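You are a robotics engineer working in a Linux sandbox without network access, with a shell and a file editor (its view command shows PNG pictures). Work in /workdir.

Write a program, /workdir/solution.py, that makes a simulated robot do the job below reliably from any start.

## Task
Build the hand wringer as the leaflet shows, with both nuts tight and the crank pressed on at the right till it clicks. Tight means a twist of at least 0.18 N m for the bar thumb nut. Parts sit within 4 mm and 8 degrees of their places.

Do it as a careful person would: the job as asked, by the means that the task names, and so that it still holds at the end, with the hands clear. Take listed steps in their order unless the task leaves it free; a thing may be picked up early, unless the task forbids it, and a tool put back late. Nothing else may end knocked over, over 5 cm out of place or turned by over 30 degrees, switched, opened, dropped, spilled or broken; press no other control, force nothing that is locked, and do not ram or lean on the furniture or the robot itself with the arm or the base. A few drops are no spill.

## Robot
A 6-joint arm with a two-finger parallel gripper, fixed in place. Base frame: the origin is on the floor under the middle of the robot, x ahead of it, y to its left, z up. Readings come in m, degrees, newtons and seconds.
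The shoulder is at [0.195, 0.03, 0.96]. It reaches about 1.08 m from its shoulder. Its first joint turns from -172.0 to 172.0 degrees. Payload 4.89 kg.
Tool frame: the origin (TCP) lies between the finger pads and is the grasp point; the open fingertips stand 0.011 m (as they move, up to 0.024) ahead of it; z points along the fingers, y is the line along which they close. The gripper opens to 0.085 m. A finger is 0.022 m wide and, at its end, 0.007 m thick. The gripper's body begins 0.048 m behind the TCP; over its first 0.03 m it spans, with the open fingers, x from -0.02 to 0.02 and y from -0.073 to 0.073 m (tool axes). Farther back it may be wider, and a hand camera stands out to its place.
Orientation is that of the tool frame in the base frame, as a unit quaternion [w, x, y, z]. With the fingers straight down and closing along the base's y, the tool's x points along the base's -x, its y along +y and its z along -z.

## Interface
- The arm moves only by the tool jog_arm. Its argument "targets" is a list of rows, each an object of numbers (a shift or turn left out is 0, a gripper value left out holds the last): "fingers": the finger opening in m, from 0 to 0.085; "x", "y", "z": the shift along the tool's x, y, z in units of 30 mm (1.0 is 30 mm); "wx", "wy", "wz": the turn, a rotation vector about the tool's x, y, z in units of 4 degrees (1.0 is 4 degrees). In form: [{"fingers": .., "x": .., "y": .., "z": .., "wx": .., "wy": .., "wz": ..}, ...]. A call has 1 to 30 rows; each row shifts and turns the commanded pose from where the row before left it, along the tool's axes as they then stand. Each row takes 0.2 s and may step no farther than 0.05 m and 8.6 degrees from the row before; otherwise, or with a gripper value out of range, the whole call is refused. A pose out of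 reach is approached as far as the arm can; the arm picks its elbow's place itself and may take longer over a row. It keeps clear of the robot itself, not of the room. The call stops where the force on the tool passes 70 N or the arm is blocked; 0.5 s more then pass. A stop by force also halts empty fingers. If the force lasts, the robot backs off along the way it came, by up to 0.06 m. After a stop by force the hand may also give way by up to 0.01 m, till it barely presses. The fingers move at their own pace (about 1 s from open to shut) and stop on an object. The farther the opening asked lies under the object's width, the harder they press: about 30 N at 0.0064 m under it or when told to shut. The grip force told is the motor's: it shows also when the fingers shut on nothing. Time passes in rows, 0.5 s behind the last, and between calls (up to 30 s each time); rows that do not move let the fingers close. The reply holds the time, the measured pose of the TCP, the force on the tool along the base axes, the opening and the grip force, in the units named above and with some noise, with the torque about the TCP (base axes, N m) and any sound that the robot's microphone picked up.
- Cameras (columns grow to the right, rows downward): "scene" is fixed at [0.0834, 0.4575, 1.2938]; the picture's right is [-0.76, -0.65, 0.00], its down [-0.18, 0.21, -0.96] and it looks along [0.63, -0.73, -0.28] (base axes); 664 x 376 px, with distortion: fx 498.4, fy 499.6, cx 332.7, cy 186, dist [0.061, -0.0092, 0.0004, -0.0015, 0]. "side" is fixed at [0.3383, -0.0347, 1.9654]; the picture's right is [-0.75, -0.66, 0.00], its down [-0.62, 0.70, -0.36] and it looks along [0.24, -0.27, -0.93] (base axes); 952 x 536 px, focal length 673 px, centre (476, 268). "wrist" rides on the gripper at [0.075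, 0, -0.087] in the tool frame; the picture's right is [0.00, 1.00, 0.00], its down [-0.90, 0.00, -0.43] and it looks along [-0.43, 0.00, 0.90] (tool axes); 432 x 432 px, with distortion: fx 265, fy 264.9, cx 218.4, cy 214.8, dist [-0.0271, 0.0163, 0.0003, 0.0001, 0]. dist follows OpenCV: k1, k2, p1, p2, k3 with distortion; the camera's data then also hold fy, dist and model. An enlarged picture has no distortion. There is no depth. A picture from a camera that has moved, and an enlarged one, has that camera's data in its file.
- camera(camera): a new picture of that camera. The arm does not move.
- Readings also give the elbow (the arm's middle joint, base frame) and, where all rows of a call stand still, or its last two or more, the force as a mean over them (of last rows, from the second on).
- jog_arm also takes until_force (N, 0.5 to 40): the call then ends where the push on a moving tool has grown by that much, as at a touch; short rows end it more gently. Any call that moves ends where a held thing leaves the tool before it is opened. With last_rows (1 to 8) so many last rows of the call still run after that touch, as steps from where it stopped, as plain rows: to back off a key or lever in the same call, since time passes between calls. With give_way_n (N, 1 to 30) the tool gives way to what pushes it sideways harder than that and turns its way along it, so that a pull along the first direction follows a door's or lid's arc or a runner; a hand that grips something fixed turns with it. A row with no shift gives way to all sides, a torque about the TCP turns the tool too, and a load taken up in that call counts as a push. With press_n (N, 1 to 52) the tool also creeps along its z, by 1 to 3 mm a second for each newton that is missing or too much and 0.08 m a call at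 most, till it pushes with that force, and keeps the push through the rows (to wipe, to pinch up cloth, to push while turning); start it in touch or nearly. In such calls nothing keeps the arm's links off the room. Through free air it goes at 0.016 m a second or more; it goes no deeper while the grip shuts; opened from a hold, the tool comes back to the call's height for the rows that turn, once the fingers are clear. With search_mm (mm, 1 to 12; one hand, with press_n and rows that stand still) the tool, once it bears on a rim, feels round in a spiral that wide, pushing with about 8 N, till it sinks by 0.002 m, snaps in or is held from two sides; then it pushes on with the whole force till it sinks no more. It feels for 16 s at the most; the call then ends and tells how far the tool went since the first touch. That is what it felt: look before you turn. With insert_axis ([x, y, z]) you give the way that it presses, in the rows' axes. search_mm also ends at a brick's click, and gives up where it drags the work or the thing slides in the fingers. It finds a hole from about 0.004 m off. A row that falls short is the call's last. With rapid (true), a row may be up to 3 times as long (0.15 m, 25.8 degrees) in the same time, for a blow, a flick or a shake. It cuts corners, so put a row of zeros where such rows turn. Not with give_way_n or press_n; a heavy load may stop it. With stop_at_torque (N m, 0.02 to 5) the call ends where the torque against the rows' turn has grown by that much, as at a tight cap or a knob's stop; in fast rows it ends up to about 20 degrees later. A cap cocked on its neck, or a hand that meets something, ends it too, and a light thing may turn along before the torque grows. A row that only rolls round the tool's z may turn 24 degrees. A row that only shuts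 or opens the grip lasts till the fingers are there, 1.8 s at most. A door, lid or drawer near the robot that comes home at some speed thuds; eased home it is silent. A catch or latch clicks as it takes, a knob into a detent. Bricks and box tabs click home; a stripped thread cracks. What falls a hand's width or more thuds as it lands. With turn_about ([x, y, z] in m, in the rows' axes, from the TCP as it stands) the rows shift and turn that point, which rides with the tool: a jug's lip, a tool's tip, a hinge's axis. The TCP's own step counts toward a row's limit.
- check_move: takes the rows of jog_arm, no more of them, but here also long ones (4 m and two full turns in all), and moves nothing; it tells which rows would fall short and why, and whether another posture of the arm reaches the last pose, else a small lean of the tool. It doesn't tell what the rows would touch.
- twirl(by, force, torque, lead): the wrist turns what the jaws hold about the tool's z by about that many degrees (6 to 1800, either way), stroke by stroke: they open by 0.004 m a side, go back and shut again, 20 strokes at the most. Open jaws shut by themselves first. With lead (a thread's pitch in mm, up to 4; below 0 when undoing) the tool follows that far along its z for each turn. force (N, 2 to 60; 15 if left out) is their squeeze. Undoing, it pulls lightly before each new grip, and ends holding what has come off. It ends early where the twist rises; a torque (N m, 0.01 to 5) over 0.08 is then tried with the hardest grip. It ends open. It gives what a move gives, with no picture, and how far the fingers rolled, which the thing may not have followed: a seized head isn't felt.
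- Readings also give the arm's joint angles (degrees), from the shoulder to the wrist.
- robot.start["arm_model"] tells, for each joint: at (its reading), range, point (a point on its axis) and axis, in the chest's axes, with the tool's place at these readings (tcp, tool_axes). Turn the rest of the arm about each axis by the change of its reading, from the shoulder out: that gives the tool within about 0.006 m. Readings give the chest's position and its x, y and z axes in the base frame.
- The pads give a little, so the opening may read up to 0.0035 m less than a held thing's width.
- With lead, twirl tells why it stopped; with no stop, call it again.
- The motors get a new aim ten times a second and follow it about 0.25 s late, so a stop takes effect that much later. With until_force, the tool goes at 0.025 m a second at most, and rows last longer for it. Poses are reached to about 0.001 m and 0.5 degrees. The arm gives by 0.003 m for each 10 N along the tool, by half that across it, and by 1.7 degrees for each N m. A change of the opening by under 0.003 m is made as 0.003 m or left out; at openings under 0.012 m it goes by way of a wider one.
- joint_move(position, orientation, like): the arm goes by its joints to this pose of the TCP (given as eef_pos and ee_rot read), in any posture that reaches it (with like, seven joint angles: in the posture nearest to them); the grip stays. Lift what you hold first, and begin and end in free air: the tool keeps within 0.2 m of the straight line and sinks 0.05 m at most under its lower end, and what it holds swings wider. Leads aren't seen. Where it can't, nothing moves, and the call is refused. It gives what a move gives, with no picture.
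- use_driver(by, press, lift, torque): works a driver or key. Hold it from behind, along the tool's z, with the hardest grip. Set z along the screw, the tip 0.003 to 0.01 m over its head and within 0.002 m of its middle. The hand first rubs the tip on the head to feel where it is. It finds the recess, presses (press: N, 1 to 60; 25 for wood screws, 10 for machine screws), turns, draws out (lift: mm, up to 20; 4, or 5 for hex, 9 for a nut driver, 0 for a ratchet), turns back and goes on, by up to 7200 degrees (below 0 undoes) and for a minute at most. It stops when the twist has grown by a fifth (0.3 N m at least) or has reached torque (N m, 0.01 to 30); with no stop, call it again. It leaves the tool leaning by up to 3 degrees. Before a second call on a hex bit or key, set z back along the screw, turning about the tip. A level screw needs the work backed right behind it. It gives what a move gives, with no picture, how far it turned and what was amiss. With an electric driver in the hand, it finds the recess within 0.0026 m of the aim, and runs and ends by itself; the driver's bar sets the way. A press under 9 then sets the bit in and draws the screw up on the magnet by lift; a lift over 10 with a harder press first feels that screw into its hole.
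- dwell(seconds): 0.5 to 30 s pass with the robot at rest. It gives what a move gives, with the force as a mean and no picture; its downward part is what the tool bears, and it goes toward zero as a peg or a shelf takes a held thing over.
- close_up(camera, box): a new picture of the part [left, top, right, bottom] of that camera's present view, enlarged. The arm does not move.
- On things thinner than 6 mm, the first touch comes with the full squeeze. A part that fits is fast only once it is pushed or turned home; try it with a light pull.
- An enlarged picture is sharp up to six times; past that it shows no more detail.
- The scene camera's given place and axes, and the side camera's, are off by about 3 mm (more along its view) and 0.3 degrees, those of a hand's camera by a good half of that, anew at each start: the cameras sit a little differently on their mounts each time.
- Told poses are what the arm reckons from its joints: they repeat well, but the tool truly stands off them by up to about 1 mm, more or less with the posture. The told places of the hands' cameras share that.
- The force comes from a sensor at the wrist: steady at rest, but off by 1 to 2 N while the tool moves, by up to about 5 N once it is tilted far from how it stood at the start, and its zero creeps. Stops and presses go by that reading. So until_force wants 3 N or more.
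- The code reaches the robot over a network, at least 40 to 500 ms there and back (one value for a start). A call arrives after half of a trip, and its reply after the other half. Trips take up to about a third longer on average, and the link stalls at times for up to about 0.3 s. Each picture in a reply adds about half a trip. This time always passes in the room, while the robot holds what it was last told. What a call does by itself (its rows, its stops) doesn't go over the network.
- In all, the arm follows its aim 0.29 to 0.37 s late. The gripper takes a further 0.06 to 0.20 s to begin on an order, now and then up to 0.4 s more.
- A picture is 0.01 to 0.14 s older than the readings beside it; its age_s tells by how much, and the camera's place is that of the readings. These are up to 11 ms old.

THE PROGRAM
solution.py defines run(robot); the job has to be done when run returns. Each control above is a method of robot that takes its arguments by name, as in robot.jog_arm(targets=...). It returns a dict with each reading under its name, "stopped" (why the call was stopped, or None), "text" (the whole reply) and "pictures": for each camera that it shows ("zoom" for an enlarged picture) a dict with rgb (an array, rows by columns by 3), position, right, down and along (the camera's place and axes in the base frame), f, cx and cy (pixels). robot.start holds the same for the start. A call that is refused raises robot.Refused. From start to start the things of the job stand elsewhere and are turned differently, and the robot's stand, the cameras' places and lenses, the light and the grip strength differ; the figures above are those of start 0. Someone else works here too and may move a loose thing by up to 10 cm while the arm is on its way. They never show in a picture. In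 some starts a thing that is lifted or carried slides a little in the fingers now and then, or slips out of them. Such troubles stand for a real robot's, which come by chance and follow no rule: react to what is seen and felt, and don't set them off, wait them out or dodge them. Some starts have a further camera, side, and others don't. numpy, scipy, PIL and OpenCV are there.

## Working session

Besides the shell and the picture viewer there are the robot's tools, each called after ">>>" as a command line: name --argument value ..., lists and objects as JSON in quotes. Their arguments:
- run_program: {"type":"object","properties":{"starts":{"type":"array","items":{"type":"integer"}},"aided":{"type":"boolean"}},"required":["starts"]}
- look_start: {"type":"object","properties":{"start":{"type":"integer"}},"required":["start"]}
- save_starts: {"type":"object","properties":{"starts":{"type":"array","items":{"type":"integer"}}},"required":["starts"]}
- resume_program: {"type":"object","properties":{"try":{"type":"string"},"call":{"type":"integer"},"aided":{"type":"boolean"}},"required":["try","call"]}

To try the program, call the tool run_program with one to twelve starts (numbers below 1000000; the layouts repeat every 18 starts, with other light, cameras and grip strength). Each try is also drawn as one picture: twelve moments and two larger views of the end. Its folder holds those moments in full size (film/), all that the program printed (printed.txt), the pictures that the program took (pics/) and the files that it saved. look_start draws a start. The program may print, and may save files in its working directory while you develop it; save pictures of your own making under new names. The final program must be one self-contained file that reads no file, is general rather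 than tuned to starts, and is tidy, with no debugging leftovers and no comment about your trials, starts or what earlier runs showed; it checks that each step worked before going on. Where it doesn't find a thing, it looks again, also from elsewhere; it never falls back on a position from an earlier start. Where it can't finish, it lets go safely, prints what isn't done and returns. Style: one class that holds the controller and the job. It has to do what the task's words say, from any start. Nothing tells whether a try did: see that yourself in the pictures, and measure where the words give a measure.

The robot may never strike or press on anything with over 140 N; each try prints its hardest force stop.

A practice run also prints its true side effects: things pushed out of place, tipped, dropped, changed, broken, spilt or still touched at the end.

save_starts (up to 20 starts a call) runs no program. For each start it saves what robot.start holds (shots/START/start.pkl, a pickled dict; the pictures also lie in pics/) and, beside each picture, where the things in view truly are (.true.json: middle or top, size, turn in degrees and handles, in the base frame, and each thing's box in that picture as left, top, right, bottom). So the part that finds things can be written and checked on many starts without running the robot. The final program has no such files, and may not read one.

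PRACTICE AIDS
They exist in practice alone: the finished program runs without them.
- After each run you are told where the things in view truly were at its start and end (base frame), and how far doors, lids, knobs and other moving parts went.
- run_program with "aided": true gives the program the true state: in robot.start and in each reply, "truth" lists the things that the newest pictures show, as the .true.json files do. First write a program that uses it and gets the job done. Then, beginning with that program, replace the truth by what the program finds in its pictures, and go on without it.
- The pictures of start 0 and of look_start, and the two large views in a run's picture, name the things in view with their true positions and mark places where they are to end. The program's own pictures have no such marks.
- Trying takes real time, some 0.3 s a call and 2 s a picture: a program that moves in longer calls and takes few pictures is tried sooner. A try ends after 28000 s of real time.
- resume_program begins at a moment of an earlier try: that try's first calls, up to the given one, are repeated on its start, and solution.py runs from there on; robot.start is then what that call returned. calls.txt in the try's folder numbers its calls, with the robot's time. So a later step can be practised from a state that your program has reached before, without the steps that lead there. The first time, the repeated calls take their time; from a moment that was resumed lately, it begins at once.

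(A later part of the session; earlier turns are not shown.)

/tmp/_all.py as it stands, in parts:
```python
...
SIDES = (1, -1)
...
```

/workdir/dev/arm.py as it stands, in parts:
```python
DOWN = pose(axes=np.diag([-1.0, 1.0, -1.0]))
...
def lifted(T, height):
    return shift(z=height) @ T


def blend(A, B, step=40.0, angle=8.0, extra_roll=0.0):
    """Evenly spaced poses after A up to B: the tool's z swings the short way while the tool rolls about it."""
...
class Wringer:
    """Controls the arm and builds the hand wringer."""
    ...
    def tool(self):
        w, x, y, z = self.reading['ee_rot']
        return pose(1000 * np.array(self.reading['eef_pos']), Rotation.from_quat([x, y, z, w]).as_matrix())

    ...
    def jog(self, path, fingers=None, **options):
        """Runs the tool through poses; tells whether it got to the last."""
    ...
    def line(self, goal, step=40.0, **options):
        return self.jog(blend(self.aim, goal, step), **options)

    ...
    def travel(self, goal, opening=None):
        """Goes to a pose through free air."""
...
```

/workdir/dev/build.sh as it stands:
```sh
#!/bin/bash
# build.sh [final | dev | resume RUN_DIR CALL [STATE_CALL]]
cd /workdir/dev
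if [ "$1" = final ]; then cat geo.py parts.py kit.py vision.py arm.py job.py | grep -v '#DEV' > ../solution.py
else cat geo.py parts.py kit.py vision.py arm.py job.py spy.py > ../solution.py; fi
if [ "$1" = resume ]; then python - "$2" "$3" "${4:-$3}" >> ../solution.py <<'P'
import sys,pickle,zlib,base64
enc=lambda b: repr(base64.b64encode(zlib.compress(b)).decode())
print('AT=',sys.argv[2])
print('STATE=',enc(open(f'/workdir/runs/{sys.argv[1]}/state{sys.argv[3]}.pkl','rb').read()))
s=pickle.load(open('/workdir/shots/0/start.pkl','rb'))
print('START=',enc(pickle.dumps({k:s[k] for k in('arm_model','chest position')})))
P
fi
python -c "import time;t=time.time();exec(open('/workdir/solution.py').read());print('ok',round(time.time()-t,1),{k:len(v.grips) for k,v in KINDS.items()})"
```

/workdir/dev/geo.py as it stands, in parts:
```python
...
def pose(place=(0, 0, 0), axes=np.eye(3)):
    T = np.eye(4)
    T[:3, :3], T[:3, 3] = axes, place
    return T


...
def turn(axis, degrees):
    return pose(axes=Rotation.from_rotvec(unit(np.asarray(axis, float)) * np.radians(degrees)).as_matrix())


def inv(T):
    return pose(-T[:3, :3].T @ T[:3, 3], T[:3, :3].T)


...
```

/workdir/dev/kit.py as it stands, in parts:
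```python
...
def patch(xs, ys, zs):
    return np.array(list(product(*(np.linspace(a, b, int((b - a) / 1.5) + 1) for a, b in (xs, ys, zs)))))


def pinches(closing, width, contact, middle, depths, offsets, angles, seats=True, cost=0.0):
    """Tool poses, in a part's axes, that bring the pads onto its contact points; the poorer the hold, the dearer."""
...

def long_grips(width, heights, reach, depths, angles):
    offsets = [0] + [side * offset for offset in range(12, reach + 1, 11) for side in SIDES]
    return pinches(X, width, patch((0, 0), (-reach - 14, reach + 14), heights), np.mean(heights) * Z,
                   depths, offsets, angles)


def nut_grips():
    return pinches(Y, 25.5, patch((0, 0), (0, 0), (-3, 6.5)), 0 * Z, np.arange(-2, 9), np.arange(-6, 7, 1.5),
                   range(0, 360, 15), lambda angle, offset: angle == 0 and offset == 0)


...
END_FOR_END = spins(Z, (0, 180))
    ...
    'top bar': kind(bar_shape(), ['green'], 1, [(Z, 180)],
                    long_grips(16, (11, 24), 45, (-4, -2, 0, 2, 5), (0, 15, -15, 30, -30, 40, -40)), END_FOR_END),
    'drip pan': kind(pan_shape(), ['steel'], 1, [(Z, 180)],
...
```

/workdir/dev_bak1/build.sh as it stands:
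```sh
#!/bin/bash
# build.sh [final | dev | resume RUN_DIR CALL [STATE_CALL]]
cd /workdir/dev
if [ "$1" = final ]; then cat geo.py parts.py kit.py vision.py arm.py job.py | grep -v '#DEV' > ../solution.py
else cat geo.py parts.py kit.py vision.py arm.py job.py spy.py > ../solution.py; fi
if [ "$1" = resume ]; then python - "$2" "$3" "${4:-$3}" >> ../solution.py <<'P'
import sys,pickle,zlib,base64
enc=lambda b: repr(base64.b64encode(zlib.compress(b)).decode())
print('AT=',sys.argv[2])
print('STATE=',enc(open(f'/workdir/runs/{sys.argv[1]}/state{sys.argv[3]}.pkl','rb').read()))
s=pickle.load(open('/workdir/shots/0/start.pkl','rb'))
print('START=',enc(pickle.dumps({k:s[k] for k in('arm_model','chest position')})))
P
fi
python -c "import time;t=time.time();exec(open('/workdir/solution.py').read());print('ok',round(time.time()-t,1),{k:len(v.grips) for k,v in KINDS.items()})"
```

```bash
cd /workdir/dev; export OMP_NUM_THREADS=1; python - <<'E'
s=open('kit.py').read()
old=s[s.index('def long_grips'):s.index('def nut_grips')]
new='''def long_grips(width, heights, reach, depths, angles):
    """Across a long part, in its middle or up to some way off it."""
    contact = patch((0, 0), (-reach - 14, reach + 14), heights)
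    return [grip for offset in [0] + [side * offset for offset in range(12, reach + 1, 11) for side in SIDES]
            for grip in pinches(X, width, contact, offset * Y + np.mean(heights) * Z, depths, [0], angles,
                                cost=0.03 * abs(offset))]


'''
s=s.replace(old,new)
s=s.replace("(0, 15, -15, 30, -30, 40, -40)), END_FOR_END)","(0, 10, -10, 20, -20, 30, -30, 40, -40)), END_FOR_END)")
open('kit.py','w').write(s)
E
./build.sh; python p1.py 1,20,22,28,30,32,35 all | grep -E 'start|top bar|drip|roll|NONE' | cut -c1-200
```

```text
ok 2.0 {'pressure roller': 140, 'drive roller': 140, 'top bar': 756, 'drip pan': 616, 'crank': 5536, 'pressure block': 3772, 'bearing block': 3764, 'thumb nut': 3960}
/workdir/runs/006_start1
   drip pan 1.6s sl0 c0.8 o85 tip[0,23,6] drop0 z[ 0. -0. -1.] x[-0.  1. -0.]
   drive roller 0.2s sl15 c0.2 o52 tip[0,2,-9] drop0 z[-0.    0.26 -0.97] x[-0.   1.   0.3]
   top bar 0.2s sl20 c1.1 o30 tip[0,-12,18] drop0 z[ 0.   -0.34 -0.94] x[-0.   0.9 -0.3]
/workdir/runs/007_start20
   drip pan 1.4s sl0 c0.8 o85 tip[0,23,6] drop0 z[-0. -0. -1.] x[-0.  1. -0.]
   drive roller 0.1s sl15 c0.2 o52 tip[0,2,-9] drop0 z[-0.    0.26 -0.97] x[-0.   1.   0.3]
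   top bar 0.1s sl19 c0.6 o30 tip[0,0,16] drop0 z[-0.   -0.17 -0.98] x[-0.   1.  -0.2]
/workdir/runs/007_start22
   drip pan 1.2s sl0 c0.8 o85 tip[0,23,6] drop0 z[-0. -0. -1.] x[-0.  1. -0.]
   drive roller 0.2s sl15 c0.2 o52 tip[0,2,-9] drop0 z[-0.    0.26 -0.97] x[-0.   1.   0.3]
   top bar 0.2s sl0 c0.6 o30 tip[0,12,12] drop0 z[-0. -0. -1.] x[-0.  1. -0.]
/workdir/runs/007_start28
   drip pan 1.2s sl1 c0.8 o85 tip[0,-23,6] drop0 z[-0.  0. -1.] x[-0.  1.  0.]
   drive roller 0.2s sl15 c0.2 o52 tip[0,2,-9] drop0 z[-0.    0.26 -0.97] x[-0.   1.   0.3]
   top bar 0.0s sl0 c0.2 o30 tip[0,0,12] drop0 z[-0.  0. -1.] x[-0.  1.  0.]
/workdir/runs/007_start30
   drip pan 1.2s sl1 c0.8 o85 tip[0,-23,6] drop0 z[-0. -0. -1.] x[-0.  1. -0.]
   drive roller 0.2s sl15 c0.2 o52 tip[0,2,-9] drop0 z[-0.    0.25 -0.97] x[-0.   1.   0.3]
   top bar 0.1s sl0 c0.6 o30 tip[0,-12,12] drop0 z[-0. -0. -1.] x[-0.  1. -0.]
/workdir/runs/007_start32
   drip pan 1.1s sl0 c0.8 o85 tip[0,23,6] drop0 z[ 0.  0. -1.] x[-0.  1.  0.]
   drive roller 0.2s sl15 c0.2 o52 tip[0,2,-9] drop0 z[-0.    0.26 -0.97] x[-0.   1.   0.3]
   top bar 0.1s sl0 c0.2 o30 tip[0,0,12] drop0 z[ 0.  0. -1.] x[-0.  1.  0.]
/workdir/runs/007_start35
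   drip pan 1.2s sl0 c0.8 o85 tip[0,23,6] drop0 z[-0.  0. -1.] x[0. 1. 0.]
   drive roller 0.2s sl15 c0.2 o52 tip[0,2,-9] drop0 z[-0.    0.26 -0.97] x[0.  1.  0.3]
   top bar 0.0s sl0 c0.2 o30 tip[0,0,12] drop0 z[-0.  0. -1.] x[0. 1. 0.]
```

>>> run_program --starts '[36,37,38,40,48,50]'

```text
start 36: the program ran to its end; ended at 1103 s after 481 calls; force stops 0; side effects: none; picture: runs/015_start36/film.png
truly, at the start (base frame, m): drip pan middle [0.544, -0.352, 0.901], turned 0.0 degrees; bearing block middle [0.502, -0.136, 0.905], turned -166.0 degrees; pressure block middle [0.676, -0.154, 0.909], turned 14.0 degrees; bearing block middle [0.603, -0.229, 0.905], turned 38.0 degrees; pressure block middle [0.761, -0.155, 0.909], turned 31.0 degrees; drive roller middle [0.64, 0.02, 0.915], turned -90.0 degrees; pressure roller middle [0.64, -0.06, 0.915], turned -90.0 degrees; top bar middle [0.692, -0.687, 0.905], turned -25.0 degrees; bar thumb nut middle [0.555, -0.602, 0.899], turned -110.0 degrees; bar thumb nut middle [0.729, -0.567, 0.899], turned 109.0 degrees; wringer crank middle [0.496, -0.512, 0.902], turned -12.0 degrees; wringer frame middle [0.7, -0.3, 0.98], turned -90.0 degrees
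truly, at the end (base frame, m): drip pan middle [0.7, -0.301, 0.916], turned -90.0 degrees; bearing block middle [0.7, -0.39, 0.955], turned -90.0 degrees; pressure block middle [0.7, -0.21, 1.028], turned 90.0 degrees; bearing block middle [0.7, -0.21, 0.955], turned -90.0 degrees; pressure block middle [0.7, -0.39, 1.028], turned 90.0 degrees; drive roller middle [0.7, -0.312, 0.962], turned 180.0 degrees; pressure roller middle [0.699, -0.299, 0.999], turned 180.0 degrees; top bar middle [0.701, -0.301, 1.06], turned -90.0 degrees; bar thumb nut middle [0.723, -0.39, 1.065], turned -133.0 degrees; bar thumb nut middle [0.677, -0.21, 1.065], turned -13.0 degrees; wringer crank middle [0.7, -0.435, 0.939], turned 171.0 degrees; wringer frame middle [0.7, -0.3, 0.98], turned -90.0 degrees; hand wringer work board middle [0.64, -0.33, 0.896], turned -90.0 degrees
truly, parts that move: counter zero key slides from 0 (shut) to 3 (open) mm: -0 at the start, -0 to -0 on the way, -0 at the end; token counter switch turns from 0 (shut) to 40 (open) degrees: -0 at the start, -0 to -0 on the way, -0 at the end; sealer time dial turns from 0 (shut) to 180 (open) degrees: 0 at the start, 0 to 0 on the way, 0 at the end; ticket printer switch turns from 0 (shut) to 40 (open) degrees: 40 at the start, 40 to 40 on the way, 40 at the end; token counter weighing pan slides from -2 (shut) to 24 (open) mm: 0 at the start, 0 to 0 on the way, 0 at the end
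built 11

start 37: the program ran to its end; ended at 1153 s after 469 calls; force stops 0; side effects: none; picture: runs/015_start37/film.png
truly, at the start (base frame, m): drip pan middle [0.485, -0.282, 0.901], turned 71.0 degrees; bearing block middle [0.423, -0.145, 0.901], turned 85.0 degrees; pressure block middle [0.63, -0.14, 0.909], turned -95.0 degrees; bearing block middle [0.559, -0.124, 0.905], turned 16.0 degrees; pressure block middle [0.702, -0.46, 0.909], turned -84.0 degrees; drive roller middle [0.59, 0.02, 0.915], turned -90.0 degrees; pressure roller middle [0.59, -0.06, 0.915], turned -90.0 degrees; top bar middle [0.782, -0.623, 0.893], turned -93.0 degrees; bar thumb nut middle [0.579, -0.601, 0.899], turned 28.0 degrees; bar thumb nut middle [0.661, -0.665, 0.899], turned 42.0 degrees; wringer crank middle [0.484, -0.52, 0.903], turned -12.0 degrees; wringer frame middle [0.65, -0.3, 0.98], turned -90.0 degrees; hand wringer work board middle [0.59, -0.33, 0.896], turned -90.0 degrees; hand wringer leaflet middle [0.85, -0.12, 1.013], turned -90.0 degrees
truly, at the end (base frame, m): drip pan middle [0.65, -0.3, 0.916], turned 90.0 degrees; bearing block middle [0.65, -0.21, 0.955], turned -90.0 degrees; pressure block middle [0.65, -0.21, 1.028], turned -90.0 degrees; bearing block middle [0.65, -0.39, 0.955], turned 90.0 degrees; pressure block middle [0.65, -0.39, 1.028], turned 90.0 degrees; drive roller middle [0.651, -0.312, 0.962], turned 180.0 degrees; pressure roller middle [0.65, -0.3, 0.999], turned -180.0 degrees; top bar middle [0.65, -0.301, 1.06], turned -90.0 degrees; bar thumb nut middle [0.627, -0.21, 1.065], turned 52.0 degrees; bar thumb nut middle [0.673, -0.39, 1.065], turned 99.0 degrees; wringer crank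 middle [0.65, -0.435, 0.939], turned -179.0 degrees; wringer frame middle [0.65, -0.3, 0.98], turned -90.0 degrees; hand wringer work board middle [0.59, -0.33, 0.896], turned -90.0 degrees
truly, parts that move: clothes peg jaw turns from 0 (shut) to 16 (open) degrees: -0 at the start, -0 to -0 on the way, -0 at the end; counter zero key slides from 0 (shut) to 3 (open) mm: -0 at the start, -0 to -0 on the way, -0 at the end; token counter switch turns from 0 (shut) to 40 (open) degrees: -0 at the start, -0 to -0 on the way, -0 at the end; token counter weighing pan slides from -2 (shut) to 24 (open) mm: 0 at the start, 0 to 0 on the way, 0 at the end; ticket printer switch turns from 0 (shut) to 40 (open) degrees: 40 at the start, 40 to 40 on the way, 40 at the end; print key slides from 0 (shut) to 3 (open) mm: -0 at the start, -0 to -0 on the way, -0 at the end
built 11

start 38: the program ran to its end; ended at 1102 s after 413 calls; force stops 0; side effects: none; picture: runs/015_start38/film.png
truly, at the start (base frame, m): drip pan middle [0.358, -0.307, 0.901], turned 86.0 degrees; bearing block middle [0.35, -0.146, 0.905], turned 156.0 degrees; pressure block middle [0.443, -0.178, 0.909], turned 64.0 degrees; bearing block middle [0.46, -0.225, 0.905], turned -87.0 degrees; pressure block middle [0.6, -0.09, 0.909], turned -5.0 degrees; drive roller middle [0.49, 0.07, 0.915], turned -90.0 degrees; pressure roller middle [0.49, -0.01, 0.915], turned -90.0 degrees; top bar middle [0.524, -0.686, 0.904], turned -175.0 degrees; bar thumb nut middle [0.472, -0.552, 0.899], turned -170.0 degrees; bar thumb nut middle [0.631, -0.561, 0.899], turned 107.0 degrees; wringer crank middle [0.454, -0.484, 0.903], turned 15.0 degrees; wringer frame middle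 [0.55, -0.25, 0.98], turned -90.0 degrees; hand wringer work board middle [0.49, -0.28, 0.896], turned -90.0 degrees; hand wringer leaflet middle [0.75, -0.07, 1.013], turned -90.0 degrees; order card middle [0.859, -0.279, 1.421], turned 167.0 degrees
truly, at the end (base frame, m): drip pan middle [0.55, -0.251, 0.916], turned 90.0 degrees; bearing block middle [0.55, -0.34, 0.955], turned 90.0 degrees; pressure block middle [0.55, -0.34, 1.029], turned 90.0 degrees; bearing block middle [0.55, -0.16, 0.955], turned -90.0 degrees; pressure block middle [0.55, -0.16, 1.029], turned 90.0 degrees; drive roller middle [0.55, -0.262, 0.962], turned 180.0 degrees; pressure roller middle [0.55, -0.251, 0.999], turned -180.0 degrees; top bar middle [0.55, -0.251, 1.06], turned 90.0 degrees; bar thumb nut middle [0.527, -0.16, 1.065], turned 68.0 degrees; bar thumb nut middle [0.573, -0.34, 1.065], turned -31.0 degrees; wringer crank middle [0.55, -0.385, 0.939], turned 6.0 degrees; wringer frame middle [0.55, -0.25, 0.98], turned -90.0 degrees; hand wringer work board middle [0.49, -0.28, 0.896], turned -90.0 degrees
truly, parts that move: counter zero key slides from 0 (shut) to 3 (open) mm: -0 at the start, -0 to -0 on the way, -0 at the end; clothes peg jaw turns from 0 (shut) to 16 (open) degrees: -0 at the start, -0 to -0 on the way, -0 at the end; token counter switch turns from 0 (shut) to 40 (open) degrees: -0 at the start, -0 to -0 on the way, -0 at the end; ticket printer switch turns from 0 (shut) to 40 (open) degrees: 40 at the start, 40 to 40 on the way, 40 at the end; print key slides from 0 (shut) to 3 (open) mm: -0 at the start, -0 to -0 on the way, -0 at the end; token counter weighing pan slides from -2 (shut) to 24 (open) mm: 0 at the start, 0 to 0 on the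 way, 0 at the end
built 11

start 40: the program ran to its end; ended at 716 s after 407 calls; force stops 0; side effects: none; picture: runs/015_start40/film.png
truly, at the start (base frame, m): drip pan middle [0.393, -0.45, 0.901], turned -135.0 degrees; bearing block middle [0.384, -0.319, 0.905], turned -142.0 degrees; pressure block middle [0.53, -0.24, 0.909], turned -95.0 degrees; bearing block middle [0.45, -0.24, 0.905], turned 6.0 degrees; pressure block middle [0.6, -0.24, 0.909], turned -5.0 degrees; drive roller middle [0.49, -0.08, 0.915], turned -90.0 degrees; pressure roller middle [0.49, -0.16, 0.915], turned -90.0 degrees; top bar middle [0.49, -0.775, 0.905], turned 0.0 degrees; bar thumb nut middle [0.51, -0.716, 0.899], turned -105.0 degrees; bar thumb nut middle [0.677, -0.663, 0.887], turned -14.0 degrees; wringer crank middle [0.361, -0.624, 0.903], turned 47.0 degrees
truly, at the end (base frame, m): drip pan middle [0.55, -0.4, 0.916], turned -90.0 degrees; bearing block middle [0.55, -0.31, 0.955], turned -90.0 degrees; pressure block middle [0.55, -0.31, 1.029], turned -90.0 degrees; bearing block middle [0.551, -0.49, 0.955], turned 90.0 degrees; pressure block middle [0.55, -0.49, 1.035], turned 90.0 degrees; drive roller middle [0.55, -0.412, 0.962], turned -180.0 degrees; pressure roller middle [0.55, -0.401, 0.999], turned -180.0 degrees; top bar middle [0.49, -0.775, 0.905], turned 0.0 degrees; bar thumb nut middle [0.51, -0.716, 0.899], turned -105.0 degrees; bar thumb nut middle [0.677, -0.663, 0.887], turned -14.0 degrees; wringer crank middle [0.361, -0.624, 0.903], turned 47.0 degrees; wringer frame middle [0.55, -0.4, 0.98], turned -90.0 degrees; hand wringer work board middle [0.49, -0.43, 0.896], turned -90.0 degrees
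truly, parts that move: token counter switch turns from 0 (shut) to 40 (open) degrees: -0 at the start, -0 to -0 on the way, -0 at the end; token counter weighing pan slides from -2 (shut) to 24 (open) mm: 0 at the start, 0 to 0 on the way, 0 at the end; sealer time dial turns from 0 (shut) to 180 (open) degrees: 0 at the start, 0 to 0 on the way, 0 at the end
Stopped: the right pressure block could not be fitted. Not done: right pressure block, top bar, left thumb nut, right thumb nut, crank
built 6

start 48: the program ran to its end; ended at 1280 s after 565 calls; force stops 0; side effects: none; picture: runs/015_start48/film.png
truly, at the start (base frame, m): drip pan middle [0.445, -0.35, 0.901], turned -87.0 degrees; bearing block middle [0.41, -0.208, 0.905], turned 4.0 degrees; pressure block middle [0.58, -0.19, 0.909], turned -95.0 degrees; bearing block middle [0.485, -0.18, 0.905], turned 131.0 degrees; pressure block middle [0.719, -0.485, 0.892], turned -74.0 degrees; drive roller middle [0.54, -0.03, 0.915], turned -90.0 degrees; pressure roller middle [0.54, -0.11, 0.915], turned -90.0 degrees; top bar middle [0.499, -0.764, 0.905], turned -103.0 degrees; bar thumb nut middle [0.53, -0.629, 0.899], turned -173.0 degrees; bar thumb nut middle [0.739, -0.638, 0.887], turned 178.0 degrees; wringer crank middle [0.479, -0.541, 0.903], turned 103.0 degrees; hand wringer leaflet middle [0.8, -0.17, 1.013], turned -90.0 degrees; weighing tray middle [0.68, 0.32, 0.886], turned -90.0 degrees
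truly, at the end (base frame, m): drip pan middle [0.6, -0.35, 0.916], turned -90.0 degrees; bearing block middle [0.6, -0.26, 0.955], turned 90.0 degrees; pressure block middle [0.6, -0.26, 1.029], turned -90.0 degrees; bearing block middle [0.6, -0.44, 0.955], turned 90.0 degrees; pressure block middle [0.6, -0.44, 1.028], turned -90.0 degrees; drive roller middle [0.6, -0.362, 0.962], turned 180.0 degrees; pressure roller middle [0.599, -0.349, 0.999], turned -180.0 degrees; top bar middle [0.6, -0.349, 1.06], turned -90.0 degrees; bar thumb nut middle [0.577, -0.26, 1.065], turned 68.0 degrees; bar thumb nut middle [0.623, -0.44, 1.065], turned 166.0 degrees; wringer crank middle [0.6, -0.485, 0.939], turned 178.0 degrees; wringer frame middle [0.6, -0.35, 0.98], turned -90.0 degrees; hand wringer work board middle [0.54, -0.38, 0.896], turned -90.0 degrees
truly, parts that move: counter zero key slides from 0 (shut) to 3 (open) mm: -0 at the start, -0 to -0 on the way, -0 at the end; token counter switch turns from 0 (shut) to 40 (open) degrees: -0 at the start, -0 to -0 on the way, -0 at the end; token counter weighing pan slides from -2 (shut) to 24 (open) mm: 0 at the start, 0 to 0 on the way, 0 at the end; ticket printer switch turns from 0 (shut) to 40 (open) degrees: 40 at the start, 40 to 40 on the way, 40 at the end
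built 11

start 50: the program ran to its end; ended at 1139 s after 483 calls; force stops 0; side effects: none; picture: runs/015_start50/film.png
truly, at the start (base frame, m): drip pan middle [0.345, -0.3, 0.901], turned -87.0 degrees; bearing block middle [0.309, -0.115, 0.905], turned 153.0 degrees; pressure block middle [0.451, -0.135, 0.909], turned 105.0 degrees; bearing block middle [0.4, -0.14, 0.905], turned 6.0 degrees; pressure block middle [0.557, -0.131, 0.909], turned -54.0 degrees; drive roller middle [0.44, 0.02, 0.915], turned -90.0 degrees; pressure roller middle [0.44, -0.06, 0.915], turned -90.0 degrees; top bar middle [0.423, -0.721, 0.905], turned -176.0 degrees; bar thumb nut middle [0.477, -0.628, 0.899], turned -102.0 degrees; bar thumb nut middle [0.615, -0.621, 0.887], turned 29.0 degrees; wringer crank middle [0.356, -0.512, 0.917], turned -75.0 degrees; hand wringer leaflet middle [0.7, -0.12, 1.013], turned -90.0 degrees; wringer frame middle [0.5, -0.3, 0.98], turned -90.0 degrees; spray bottle trigger middle [0.978, 0.072, 1.105], turned to -0.0 degrees (shut 0.0, open 20.0); sealer time dial middle [0.876, 0.18, 0.907], turned to 0.0 degrees (shut 0.0, open 180.0)
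truly, at the end (base frame, m): drip pan middle [0.499, -0.3, 0.918], turned -90.0 degrees; bearing block middle [0.5, -0.39, 0.955], turned 90.0 degrees; pressure block middle [0.5, -0.39, 1.029], turned 90.0 degrees; bearing block middle [0.501, -0.21, 0.955], turned 90.0 degrees; pressure block middle [0.5, -0.21, 1.029], turned 90.0 degrees; drive roller middle [0.501, -0.312, 0.962], turned 180.0 degrees; pressure roller middle [0.5, -0.301, 0.999], turned 180.0 degrees; top bar middle [0.499, -0.301, 1.06], turned 90.0 degrees; bar thumb nut middle [0.477, -0.21, 1.065], turned 128.0 degrees; bar thumb nut middle [0.523, -0.39, 1.065], turned -150.0 degrees; wringer crank middle [0.5, -0.435, 0.939], turned 178.0 degrees; wringer frame middle [0.5, -0.3, 0.98], turned -90.0 degrees; hand wringer work board middle [0.44, -0.33, 0.896], turned -90.0 degrees
truly, parts that move: spray bottle trigger turns from 0 (shut) to 20 (open) degrees: -0 at the start, -0 to -0 on the way, -0 at the end; sealer time dial turns from 0 (shut) to 180 (open) degrees: 0 at the start, 0 to 0 on the way, 0 at the end; counter zero key slides from 0 (shut) to 3 (open) mm: -0 at the start, -0 to -0 on the way, -0 at the end; token counter switch turns from 0 (shut) to 40 (open) degrees: -0 at the start, -0 to -0 on the way, -0 at the end; ticket printer switch turns from 0 (shut) to 40 (open) degrees: 40 at the start, 40 to 40 on the way, 40 at the end; print key slides from 0 (shut) to 3 (open) mm: -0 at the start, -0 to -0 on the way, -0 at the end
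built 11
```

```bash
cd /workdir; awk '/===== left pressure block/{p=1} p' runs/015_start40/log.txt | grep -v survey | cut -c1-230 | head -70
```

```text
[227] ===== left pressure block 369.9
[233] measure pressure block 3 0.62 0.93 (-19.7 160.8 1.4 / -0.1 -0.1 175.0) 1.2
[233] plan False 377.2
[235] last look 0.92 244 (-0.1 -0.4 -0.1 / 0.0 -0.1 -0.1) grip (10.3 0.0 34.1 / 178.5 0.0 -23.5) 37
[238] gripped 23.2 [1.4 0.3 0.5]
[241] held [0.87, 0.86, 0.87, 0.48, 0.39] 189 (-0.4 0.1 -0.2 / 0.1 -0.1 0.0) 23.2
[244] held [0.93] 184 (-0.1 0.0 -0.1 / 0.0 -0.1 0.1) 23.2
[244] line up 0.82 148 (0.9 0.7 0.2 / -0.0 0.0 -0.0) error (-0.9 -1.3 -0.3 / -0.1 0.4 0.1) lag (-0.3 -0.5 -0.7 / 0.1 0.4 0.2)
[246] held [0.93] 184 (0.2 -0.0 0.1 / -0.1 -0.2 0.0) 23.2
[246] line up 0.81 146 (0.7 0.9 0.2 / -0.0 0.0 -0.0) error (0.3 0.9 -0.3 / 0.3 0.1 -0.0) lag (-0.5 0.6 -0.5 / -0.1 0.2 0.2)
[248] held [0.94] 183 (-0.1 0.0 -0.0 / 0.0 0.2 0.1) 23.2
[248] line up 0.72 144 (0.2 0.9 0.0 / -0.0 0.0 -0.0) error (0.7 0.3 -0.1 / -0.1 -0.4 -0.1) lag (-0.1 0.5 -0.5 / 0.1 -0.0 0.1)
[250] held [0.93] 184 (0.2 0.0 0.0 / -0.0 -0.2 0.1) 23.2
[250] line up 0.78 146 (0.5 0.6 0.1 / -0.0 0.0 -0.0) error (-1.0 -0.2 -0.1 / -0.0 0.3 -0.1) lag (0.1 -0.3 -0.8 / 0.0 0.3 0.1)
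[252] held [0.94] 184 (-0.2 -0.0 -0.1 / -0.0 0.2 0.0) 23.2
[252] line up 0.72 144 (0.3 0.9 0.1 / -0.0 0.0 -0.0) error (1.4 -0.5 0.5 / -0.1 -0.5 -0.1) lag (-0.8 -0.1 0.2 / 0.1 -0.1 0.0)
[254] held [0.94] 183 (0.2 0.0 0.1 / -0.0 -0.2 0.0) 23.2
[254] line up 0.81 147 (0.7 0.6 0.2 / 0.0 0.0 -0.0) error (-0.4 0.3 0.3 / -0.0 0.4 -0.1) lag (-0.6 -0.1 -0.2 / 0.1 0.3 0.0)
[258] lower left pressure block (0, 0) drop 0 short 0.9 [ 0.3 -0.7  0. ] [0.07, -0.01, 0.0] True
[266] inspect left pressure block 3 0.92 494 (-0.2 -0.3 0.7 / 0.1 -0.6 0.2) 0.9
[266] ===== right pressure block 420.6
[272] measure pressure block 3 0.75 0.93 (50.4 160.7 1.2 / -0.1 -0.2 85.0) 1.1
[272] plan False 428.7
[274] last look 0.91 241 (0.5 0.2 0.4 / 0.1 0.0 -0.1) grip (0.0 0.0 33.9 / 180.0 0.0 0.0) 37
[277] gripped 23.2 [0.8 0.7 0.4]
[280] held [0.91, 0.86, 0.91, 0.91, 0.46] 181 (-0.2 0.1 -0.3 / 0.3 -0.2 0.1) 23.2
[283] held [0.88] 181 (0.1 0.0 0.2 / 0.0 0.2 -0.0) 23.2
[283] line up 0.85 99 (-0.4 1.0 -0.1 / 0.0 0.0 0.0) error (-0.3 -0.3 -0.5 / 0.2 -0.0 -0.1) lag (0.6 0.6 -0.1 / -0.3 0.1 -0.2)
[285] held [0.87] 181 (0.0 0.0 0.0 / 0.0 0.0 -0.0) 23.2
[285] line up 0.83 100 (-0.3 0.8 -0.2 / 0.0 0.0 0.0) error (-0.2 -0.1 0.5 / 0.2 -0.2 0.4) lag (0.6 -0.1 0.5 / -0.4 -0.0 0.3)
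[288] lower right pressure block (0, 0) drop 0 short 6.6 [1.7 1.  1.4] [-0.15, 0.23, 0.0] True
[296] inspect right pressure block 3 0.44 479 (0.3 -0.5 1.0 / 0.2 0.2 0.1) 1.1
[304] follow frame [0.86, 0.79] (-0.1 0.0 -0.0 / -0.0 -0.0 -0.0)
[328] frame search pressure block 6 [(0.44, '(-1.0 -89.9 126.1 / 0.3 -0.0 -0.1)'), (0.39, '(2.0 -87.1 121.1 / 15.3 -0.0 -0.1)'), (0.2, '(-4.0 -79.4 142.1 / 0.0 -0.4 159.9)')]
[334] measure pressure block 3 0.5 0.88 (-0.5 -90.1 126.3 / 0.9 -0.0 -0.0) 126.0
[334] plan None 530.1
[340] measure pressure block 3 0.5 0.88 (-0.3 -90.2 126.1 / 0.9 -0.1 -0.0) 125.7
[340] plan None 544.8
[346] measure pressure block 3 0.49 0.88 (-0.3 -90.3 126.1 / 0.9 0.0 -0.1) 125.8
[346] plan None 559.7
[352] measure pressure block 3 0.5 0.88 (-0.3 -90.3 126.1 / 0.9 0.0 -0.0) 125.8
[352] plan None 574.0
[358] measure pressure block 3 0.48 0.87 (-0.5 -90.2 126.3 / 0.9 0.1 -0.0) 126.0
[358] plan None 588.6
[364] measure pressure block 3 0.49 0.88 (-0.3 -90.3 126.1 / 0.9 -0.1 0.0) 125.8
[364] plan None 603.6
[370] measure pressure block 3 0.51 0.88 (-0.4 -90.2 126.1 / 0.9 -0.0 0.0) 125.8
[370] plan None 618.2
[376] measure pressure block 3 0.49 0.88 (-0.2 -90.2 126.1 / 0.9 -0.3 -0.1) 125.7
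[376] plan None 633.2
[382] measure pressure block 3 0.5 0.88 (-0.3 -90.2 126.3 / 0.9 -0.3 -0.1) 125.9
[382] plan None 648.3
[388] measure pressure block 3 0.5 0.88 (-0.4 -90.2 126.2 / 0.9 0.0 -0.0) 125.9
[388] plan None 663.2
[394] measure pressure block 3 0.48 0.87 (-0.3 -90.3 126.2 / 0.9 -0.1 -0.0) 125.9
[394] plan None 678.2
[400] measure pressure block 3 0.49 0.88 (-0.3 -90.4 126.0 / 0.9 -0.1 -0.1) 125.6
[400] plan None 692.6
[406] measure pressure block 3 0.5 0.87 (-0.4 -90.3 126.3 / 0.9 -0.0 -0.0) 125.9
[406] plan None 707.3
```

```bash
cd /workdir; for s in 36 37 38 40 48 50; do echo == $s; grep -E 'lower|inspect drip|level|NO ROUTE|FAIL|blocked|lost|no seating|put down|follow|!!' runs/015_start$s/log.txt | grep -v -E 'twirl|snap' | sed -E 's/ +/ /g' | cut -c1-130 | awk '/lower/ && /\(0, 0\)/ && !/drip/ {split($0,a,"short "); if (a[2]+0<2.5) next} {print}' | head -24; done
```

```text
== 36
[4] NO ROUTE (-270.2 -98.4 352.0 / -0.0 168.0 -0.0) (18.6 0.5 314.9 / 0.0 -165.0 0.0) [15.0, -inf]
[52] level -0.3 0.6
[55] lower drip pan (0, 0) drop 0 short 0.5 [ 0.1 0.8 -2.3] [-0.2, 0.01, 0.01] True
[63] inspect drip pan 3 0.76 813 (-0.4 -0.3 0.3 / 0.0 -0.1 -0.1) 0.6
[387] put down (-0.3 -0.0 -1.4 / 0.1 -0.1 -0.1) [-0.9 0.8 -1. ]
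[444] put down (-1.0 0.4 -0.9 / 0.3 -0.1 -0.0) [-1.7 -0.3 -0.1]
== 37
[51] level 0.5 -0.7
[54] lower drip pan (0, 0) drop 0 short 1.3 [-0.1 0.1 -1.3] [-0.04, -0.01, 0.02] True
[62] inspect drip pan 3 0.68 861 (-0.3 -0.8 0.2 / -0.1 0.2 0.2) 0.9
[151] lower drive roller (0, 0) drop 0 short 2.5 [-0.9 0.1 -0.7] [-0.19, -0.15, -0.04] True
[199] NO ROUTE (34.5 -213.3 159.4 / -98.8 135.0 12.9) (69.7 -157.9 77.0 / 8.9 -164.9 1.1) [15.0, np.float64(14.7)]
[236] NO ROUTE (35.4 -213.5 159.8 / -98.8 135.0 12.9) (69.7 -157.9 76.9 / 8.9 -164.9 1.1) [15.0, np.float64(14.7)]
[242] NO ROUTE (35.4 -213.5 159.7 / -98.8 135.0 12.9) (69.7 -158.0 76.8 / 177.5 9.5 -23.3) [15.0, np.float64(14.7)]
[260] put down (-0.1 0.4 -0.3 / -0.1 0.2 -0.2) [ 0. -0.3 0.1]
[375] put down (-0.0 0.5 -1.0 / 0.0 0.1 -0.1) [ 0.4 -0.9 1. ]
[432] put down (0.4 -0.3 -0.0 / 0.0 0.2 -0.0) [-0.2 -2.8 1.6]
== 38
[54] level -0.9 0.1
[57] lower drip pan (0, 0) drop 0 short 1.3 [ 0.3 0.5 -1.5] [-0.05, 0.03, 0.02] True
[65] inspect drip pan 3 0.66 802 (-1.0 0.5 0.2 / 0.4 0.3 0.3) 1.4
[376] put down (0.1 0.4 0.0 / 0.2 0.0 -0.1) [-1.3 1.1 -0.4]
== 40
[41] no seating
[41] no seating
[44] put down (0.8 0.1 -0.6 / -0.2 0.0 -0.2) [-0.2 0.8 -1.6]
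[54] follow frame [0.87, 0.84] (0.0 -0.5 -0.1 / 0.0 -0.0 -0.0)
[82] level 0.2 -0.0
[85] lower drip pan (0, 0) drop 0 short 1.0 [ 1. 0. -1.4] [-0.05, 0.1, -0.01] True
[93] inspect drip pan 3 0.69 824 (-0.5 -0.2 0.3 / -0.2 0.2 -0.3) 0.9
[185] lower drive roller (0, 0) drop 0 short 2.5 [ 0.6 0. -1.5] [-0.07, 0.1, -0.04] True
[288] lower right pressure block (0, 0) drop 0 short 6.6 [1.7 1. 1.4] [-0.15, 0.23, 0.0] True
[304] follow frame [0.86, 0.79] (-0.1 0.0 -0.0 / -0.0 -0.0 -0.0)
== 48
[51] level -0.8 -0.9
[54] lower drip pan (0, 0) drop 0 short 1.0 [-0.1 -0.1 -0.7] [-0.17, 0.08, 0.0] True
[62] inspect drip pan 3 0.64 758 (0.2 0.6 -0.5 / -0.1 0.2 -0.1) 0.7
[150] lower drive roller (0, 0) drop 0 short 2.8 [-0.2 0.5 0.5] [-0.18, -0.01, 0.01] True
[239] put down (-0.8 -0.5 -0.1 / -0.3 -0.1 0.2) [0.2 0.2 0.4]
[258] put down (-1.0 0.4 0.0 / -0.1 0.0 0.1) [0.2 0.6 2.1]
[437] put down (0.2 -0.0 -0.2 / 0.1 -0.1 -0.2) [ 0.2 -0.1 2. ]
[456] put down (-0.3 -0.2 -0.4 / 0.0 0.0 0.2) [1.1 1.3 0.7]
[511] put down (0.8 0.3 0.1 / -0.1 -0.1 -0.1) [ 0.4 -0.1 -0.2]
[530] put down (-0.5 -0.2 -0.5 / 0.2 0.1 -0.0) [ 1.3 1.2 -0.2]
== 50
[54] level -0.1 -1.3
[57] lower drip pan (0, 0) drop 0 short 5.6 [-0.4 -0.2 -1.4] [-0.01, -0.07, 0.01] True
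[65] inspect drip pan 3 0.51 822 (-0.1 -0.5 1.1 / 0.1 -0.4 -0.1) 1.4
[84] lower left bearing block (0, 0) drop 24 short 82.0 [ 0.1 -0.3 1.7] [0.04, -0.03, 0.0] True
[90] lower left bearing block (0, 0.7) drop 24 short -0.1 [-0.5 -0.7 1. ] [0.11, -0.07, 0.01] False
[123] lower right bearing block (0, 0) drop 0 short 107.4 [ 1.2 -1.4 0.6] [0.12, 0.11, 0.13] True
[127] lower right bearing block (0, 0.7) drop 0 short 107.4 [ 0.9 -1.1 0.3] [0.09, 0.07, 0.1] True
[131] lower right bearing block (0, -0.7) drop 0 short 107.3 [ 1.4 -1.2 0.7] [0.09, 0.06, 0.09] True
[135] lower right bearing block (0.9, 0) drop 0 short 107.2 [ 1. -1. 0.3] [0.07, 0.06, 0.09] True
[139] lower right bearing block (-0.9, 0) drop 0 short 107.3 [ 1.1 -1. 0.7] [0.08, 0.06, 0.09] True
[145] lower right bearing block (0, 1.5) drop 0 short 2.1 [ 1.3 -0.8 0.1] [0.04, -0.02, 0.07] True
[157] NO ROUTE (-205.6 221.9 219.8 / -50.6 142.4 13.7) (-216.6 402.4 218.2 / 42.5 144.5 -11.2) [15.0, 15.0]
[413] put down (1.1 -0.6 0.7 / 0.1 -0.4 0.4) [ 0.3 -0.4 0.6]
[423] follow frame [0.85, 0.83] (-0.1 -0.3 -0.1 / -0.0 -0.0 -0.0)
[437] no seating
[437] no seating
[440] put down (0.0 -0.2 1.0 / -0.1 -0.1 0.1) [ 0.1 -0.3 1.1]
[450] follow frame [0.85, 0.83] (-0.0 0.1 -0.1 / -0.0 -0.0 0.0)
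```

```bash
cd /workdir; echo PRESSURE ROLLER; for d in runs/014_start4[256] runs/015_start*; do echo $d $(awk '/===== pressure roller/{p=1} /===== left pressure/{p=0} p' $d/log.txt | grep -E 'line up' | tail -1 | sed -E 's/line up [0-9.]+ [0-9]+//') $(grep -E 'inspect pressure roller' $d/log.txt | sed -E 's/.*roller//'); done | sed -E 's/runs.//; s/\[[0-9]+\]//' | cut -c1-220; echo SHORTS; cat runs/01[45]_start*/log.txt | grep '] lower' | sed -E 's/.*lower (left |right )?//; s/ \(.*short / /; s/ \[.*//' | awk '{k=$1" "$2; a[k]=a[k]" "$3} END{for(k in a) print k":"a[k]}'; echo; sed -n '/===== right bearing/,/lower right/p' runs/015_start50/log.txt | cut -c1-200; grep 'inspect right bear' runs/015_start50/log.txt
```

```text
PRESSURE ROLLER
014_start42  (-0.1 -0.0 0.1 / -0.0 -0.0 0.0) error (-0.4 0.2 -0.9 / -0.0 -0.0 -0.3) lag (-0.7 0.3 -0.2 / 0.6 0.0 -0.3) 3 0.91 0.81 442 (-0.2 -0.5 -0.5 / -0.0 0.0 0.3)
014_start45  (0.1 0.2 0.1 / -0.0 -0.0 0.0) error (-0.1 -0.2 -0.4 / 0.0 -0.0 -0.0) lag (0.4 -0.8 -1.0 / 0.4 -0.1 -0.0) 3 0.88 0.78 434 (-0.3 -0.1 -0.4 / 0.0 0.1 -0.0)
014_start46  (-0.2 0.4 0.3 / 0.0 -0.0 0.0) error (-0.3 -0.2 -0.4 / -0.1 -0.0 0.1) lag (0.3 0.4 -0.2 / 0.1 0.1 0.2) 3 0.89 0.79 452 (-0.3 0.0 -0.4 / -0.2 -0.0 -0.2)
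015_start36  (-0.2 0.4 0.2 / 0.0 -0.0 -0.0) error (-0.3 -0.1 -0.4 / -0.1 -0.0 -0.3) lag (0.2 -0.0 0.0 / 0.1 -0.1 -0.3) 3 0.92 481 (-0.2 0.2 -0.0 / -0.1 -0.1 0.2) 0.5
015_start37  (0.2 0.4 0.5 / 0.0 -0.0 0.0) error (0.2 -0.0 0.3 / -0.3 -0.0 -0.1) lag (0.1 0.2 0.7 / 0.3 0.0 -0.2) 3 0.92 511 (-0.4 -0.1 -0.1 / -0.1 0.1 0.0) 0.5
015_start38  (0.0 0.1 0.2 / 0.0 -0.0 -0.0) error (-0.0 0.1 -0.5 / -0.1 0.0 -0.1) lag (-0.2 -0.2 -0.2 / -0.2 -0.1 -0.1) 3 0.93 437 (-0.4 -1.1 -0.2 / -0.0 -0.0 0.0) 1.1
015_start40  (0.1 0.8 0.3 / 0.0 -0.0 0.0) error (0.1 0.4 -0.5 / 0.3 -0.0 -0.1) lag (-0.7 0.0 -0.8 / 0.3 -0.3 -0.1) 3 0.85 465 (-0.3 -0.6 0.3 / -0.3 -0.0 -0.2) 1.0
015_start48  (0.3 -0.2 0.1 / 0.0 -0.0 0.0) error (-0.1 0.0 -0.5 / -0.1 0.0 0.0) lag (-0.2 0.1 -0.1 / -0.1 0.3 -0.0) 3 0.94 452 (-0.6 0.9 -0.2 / 0.0 0.0 0.1) 0.9
015_start50  (0.4 0.7 0.4 / 0.0 -0.0 0.0) error (-0.1 -0.6 -0.2 / 0.0 0.0 -0.1) lag (0.5 -0.1 -0.3 / -0.1 -0.0 0.2) 3 0.91 433 (-0.7 -0.9 -0.2 / -0.1 0.1 0.0) 0.9
SHORTS
pressure block: 0.0 0.5 0.0 0.2 5.8 -0.2 0.4 0.0 0.0 -0.1 -0.3 0.8 -0.2 0.9 6.6 -0.4 0.2 1.8 -0.3
pressure roller: -0.0 0.8 1.7 0.4 0.0 0.2 0.3 1.1 0.4 0.7
bearing block: 0.5 105.9 106.1 1.0 -0.9 1.6 -0.2 1.4 0.8 1.7 0.0 1.8 0.2 1.4 1.0 0.7 0.6 1.7 1.1 1.6 82.0 -0.1 107.4 107.4 107.3 107.2 107.3 2.1
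top bar: 22.3 1.2 1.5 2.3 1.7 1.2 1.3 0.8 0.9
drive roller: 3.4 1.8 2.2 3.4 2.1 2.5 1.4 2.5 2.8 2.4
drip pan: 1.7 1.5 1.1 0.4 0.5 1.3 1.3 1.0 1.0 5.6

[98] ===== right bearing block 163.9
[104] measure bearing block 3 0.87 0.91 (-191.2 184.9 0.2 / -0.3 -0.3 63.2) 0.1
[104] plan False 175.8
[106] last look 0.93 223 (0.0 -0.4 0.0 / 0.2 -0.1 0.0) grip (-19.1 0.0 26.8 / 166.3 0.0 68.9) 37
[109] gripped 23.2 [-0.7 -2.4  1.2]
[112] held [0.89, 0.89, 0.89, 0.57, 0.48] 165 (0.0 0.1 0.0 / -0.1 -0.0 0.2) 23.2
[115] held [0.91] 164 (-0.1 0.1 0.3 / 0.0 0.3 0.0) 23.2
[115] line up 0.83 245 (0.5 0.3 -0.0 / 0.0 0.0 -0.0) error (0.2 -0.7 -0.5 / 0.2 -0.2 -0.1) lag (0.4 -0.9 0.1 / -0.2 0.1 -0.2)
[117] held [0.91] 164 (0.0 0.0 -0.1 / 0.0 -0.1 -0.1) 23.2
[117] line up 0.83 219 (0.2 0.4 -0.1 / 0.0 -0.0 -0.0) error (-0.7 0.1 -0.3 / 0.1 0.1 -0.0) lag (0.7 -0.7 0.1 / -0.2 0.1 -0.3)
[119] held [0.91] 164 (-0.0 0.0 -0.0 / 0.1 0.0 -0.0) 23.2
[119] line up 0.85 218 (0.1 0.3 -0.5 / 0.0 -0.0 0.0) error (0.6 -0.4 -0.3 / -0.0 -0.0 0.0) lag (-0.1 -0.8 -0.4 / -0.1 0.1 -0.2)
[121] held [0.91] 164 (0.0 0.0 0.0 / 0.0 -0.0 -0.0) 23.2
[121] line up 0.84 219 (0.3 0.4 -0.5 / 0.0 -0.0 -0.0) error (-0.0 0.2 -0.2 / -0.1 0.0 -0.0) lag (0.6 -0.6 -0.1 / -0.1 0.1 -0.2)
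[123] lower right bearing block (0, 0) drop 0 short 107.4 [ 1.2 -1.4  0.6] [0.12, 0.11, 0.13] True
[153] inspect right bearing block 3 0.91 509 (-0.3 0.0 0.4 / -0.2 -0.3 -0.1) 0.6
```

```bash
cd /workdir; sed -n '/===== crank/,$p' runs/015_start50/log.txt | grep -v survey | sed -E 's/ +/ /g' | cut -c1-175 | head -64
```

```text
[390] ===== crank 974.9
[396] measure crank 3 0.8 0.91 (-149.4 -189.6 -0.4 / -89.7 -11.9 11.7) -0.5
[396] plan False 982.6
[398] last look 0.87 170 (0.7 0.4 0.1 / -0.1 -0.0 -0.2) grip (0.0 -28.4 3.3 / -83.7 -83.7 -58.6) 38
[401] gripped 23.9 [0. 0.3 0. ]
[404] held [0.84, 0.85, 0.84, 0.66, 0.85] 115 (-0.0 1.0 0.4 / 0.1 -0.9 0.3) 23.9
[407] held [0.44, 0.44, 0.4, 0.16, 0.43] 120 (-0.0 -0.9 1.1 / 1.3 -0.0 -0.0) 23.9
[410] held [0.44, 0.4, 0.37, 0.18, 0.43] 120 (-0.0 -0.9 1.2 / 1.3 -0.0 -0.0) 23.9
[413] put down (1.1 -0.6 0.7 / 0.1 -0.4 0.4) [ 0.3 -0.4 0.6]
[423] follow frame [0.85, 0.83] (-0.1 -0.3 -0.1 / -0.0 -0.0 -0.0)
[429] measure crank 3 0.8 0.9 (-150.3 -189.9 -0.4 / -89.3 -15.3 15.1) -0.5
[429] plan False 1041.8
[431] last look 0.87 170 (0.6 0.6 -0.0 / -0.1 -0.1 -0.2) grip (0.0 -28.4 3.3 / -83.7 -83.7 -58.6) 38
[434] gripped 23.9 [0.1 0. 0.8]
[437] held [0.85, 0.86, 0.84, 0.66, 0.86] 114 (-0.0 1.0 -1.1 / -0.7 0.2 -0.2) 23.9
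[437] no seating
[437] no seating
[440] put down (0.0 -0.2 1.0 / -0.1 -0.1 0.1) [ 0.1 -0.3 1.1]
[450] follow frame [0.85, 0.83] (-0.0 0.1 -0.1 / -0.0 -0.0 0.0)
[456] measure crank 3 0.8 0.9 (-151.3 -189.9 -0.2 / -89.3 -15.2 15.0) -0.3
[456] plan False 1088.7
[458] last look 0.87 170 (0.5 0.5 -0.2 / -0.1 -0.1 -0.3) grip (0.0 -28.4 3.3 / -83.7 -83.7 -58.6) 38
[461] gripped 23.9 [-0.1 -0.1 0.7]
[464] held [0.86, 0.86, 0.85, 0.66, 0.85] 112 (-0.1 0.8 -0.6 / -0.1 -0.1 0.2) 23.9
[467] held [0.85] 113 (0.1 -0.5 0.9 / -0.3 -0.4 -0.0) 23.9
[467] line up 0.87 174 (1.2 0.4 -0.0 / 0.0 -0.0 0.0) error (0.9 1.3 -0.7 / 0.6 0.2 0.0) lag (-0.2 0.3 -0.4 / 0.1 -0.3 0.1)
[469] held [0.86] 113 (0.0 -0.2 0.3 / 0.3 -0.1 -0.2) 23.9
[469] line up 0.88 181 (1.2 0.4 0.0 / 0.0 -0.0 0.0) error (-0.4 0.0 -0.0 / -0.5 0.1 0.2) lag (-0.3 0.7 -0.0 / 0.0 -0.0 0.1)
[471] held [0.85] 113 (0.0 -0.1 0.2 / 0.2 -0.1 -0.1) 23.9
[471] line up 0.83 181 (1.3 0.5 -0.1 / 0.0 -0.0 0.0) error (-0.3 0.0 0.3 / -0.4 -0.1 0.3) lag (-0.7 0.6 0.3 / -0.1 0.0 0.4)
[473] !! jog_arm eef_pos: [0.5007, -0.4388, 0.9646] | ft_force: [-0.7, -4.2, 2.4] | moment: [0.0, 0.0, -0.06] | opening: 0.0239 | finger_force: 36.7 | heard: snap | stopped in
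[473] crank touch 1.1 eef_pos: [0.5007, -0.4388, 0.9646] | ft_force: [-0.7, -4.2, 2.4] | moment: [0.0, 0.0, -0.06] | opening: 0.0239 | finger_force: 36.7 | heard: snap | stopp
[482] inspect crank 3 0.85 444 (0.9 -0.4 -0.6 / -0.1 -0.1 -0.2) 1.1
```

```bash
cd /workdir/dev; cat > e7.py <<'E'


def run(robot):
    w = Wringer(robot)
    rng = np.random.default_rng(1)
    w.frame = None
    out = []
    for place, yaw, tilt in (((550, -300, 1200), 0, 0), ((600, -420, 1190), 180, 30), ((500, -390, 1200), 0, 45), ((680, -210, 1190), 0, 15)):
        base = pose(place) @ turn(Y, -tilt) @ turn(Z, yaw * 0.95) @ DOWN
        w.frame = None
        w.travel(lifted(base, 20))
        for mode in range(4):
            for k in range(5):
                goal = pose(rng.uniform(-1, 1, 3)) @ base
                pivot = pose(goal[:3, 3])
                before = pose(4 * Z) @ pivot @ turn(Y, 1.2) @ inv(pivot) @ goal
                w.jog(blend(w.aim, before) + [before, goal, goal])
                lags = [w.tool[:3, 3] - w.aim[:3, 3]]
                for n in (1, 2, 3):
                    if mode == 0: w.line(lifted(goal, -5 * n), 1.5, until_force=4)
                    if mode == 1: w.line(lifted(goal, -5 * n), 20, until_force=4)
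                    if mode == 2: w.line(lifted(goal, -5 * n), 0.6, until_force=4)
                    if mode == 3: w.line(lifted(goal, -5 * n), 20)
                    lags.append(w.tool[:3, 3] - w.aim[:3, 3])
                out.append((tilt, mode, lags))
    import pickle; pickle.dump(out, open('lags.pkl', 'wb'))
E
cat geo.py parts.py kit.py vision.py arm.py job.py spy.py e7.py > ../solution.py
```

```text
(no output)
```

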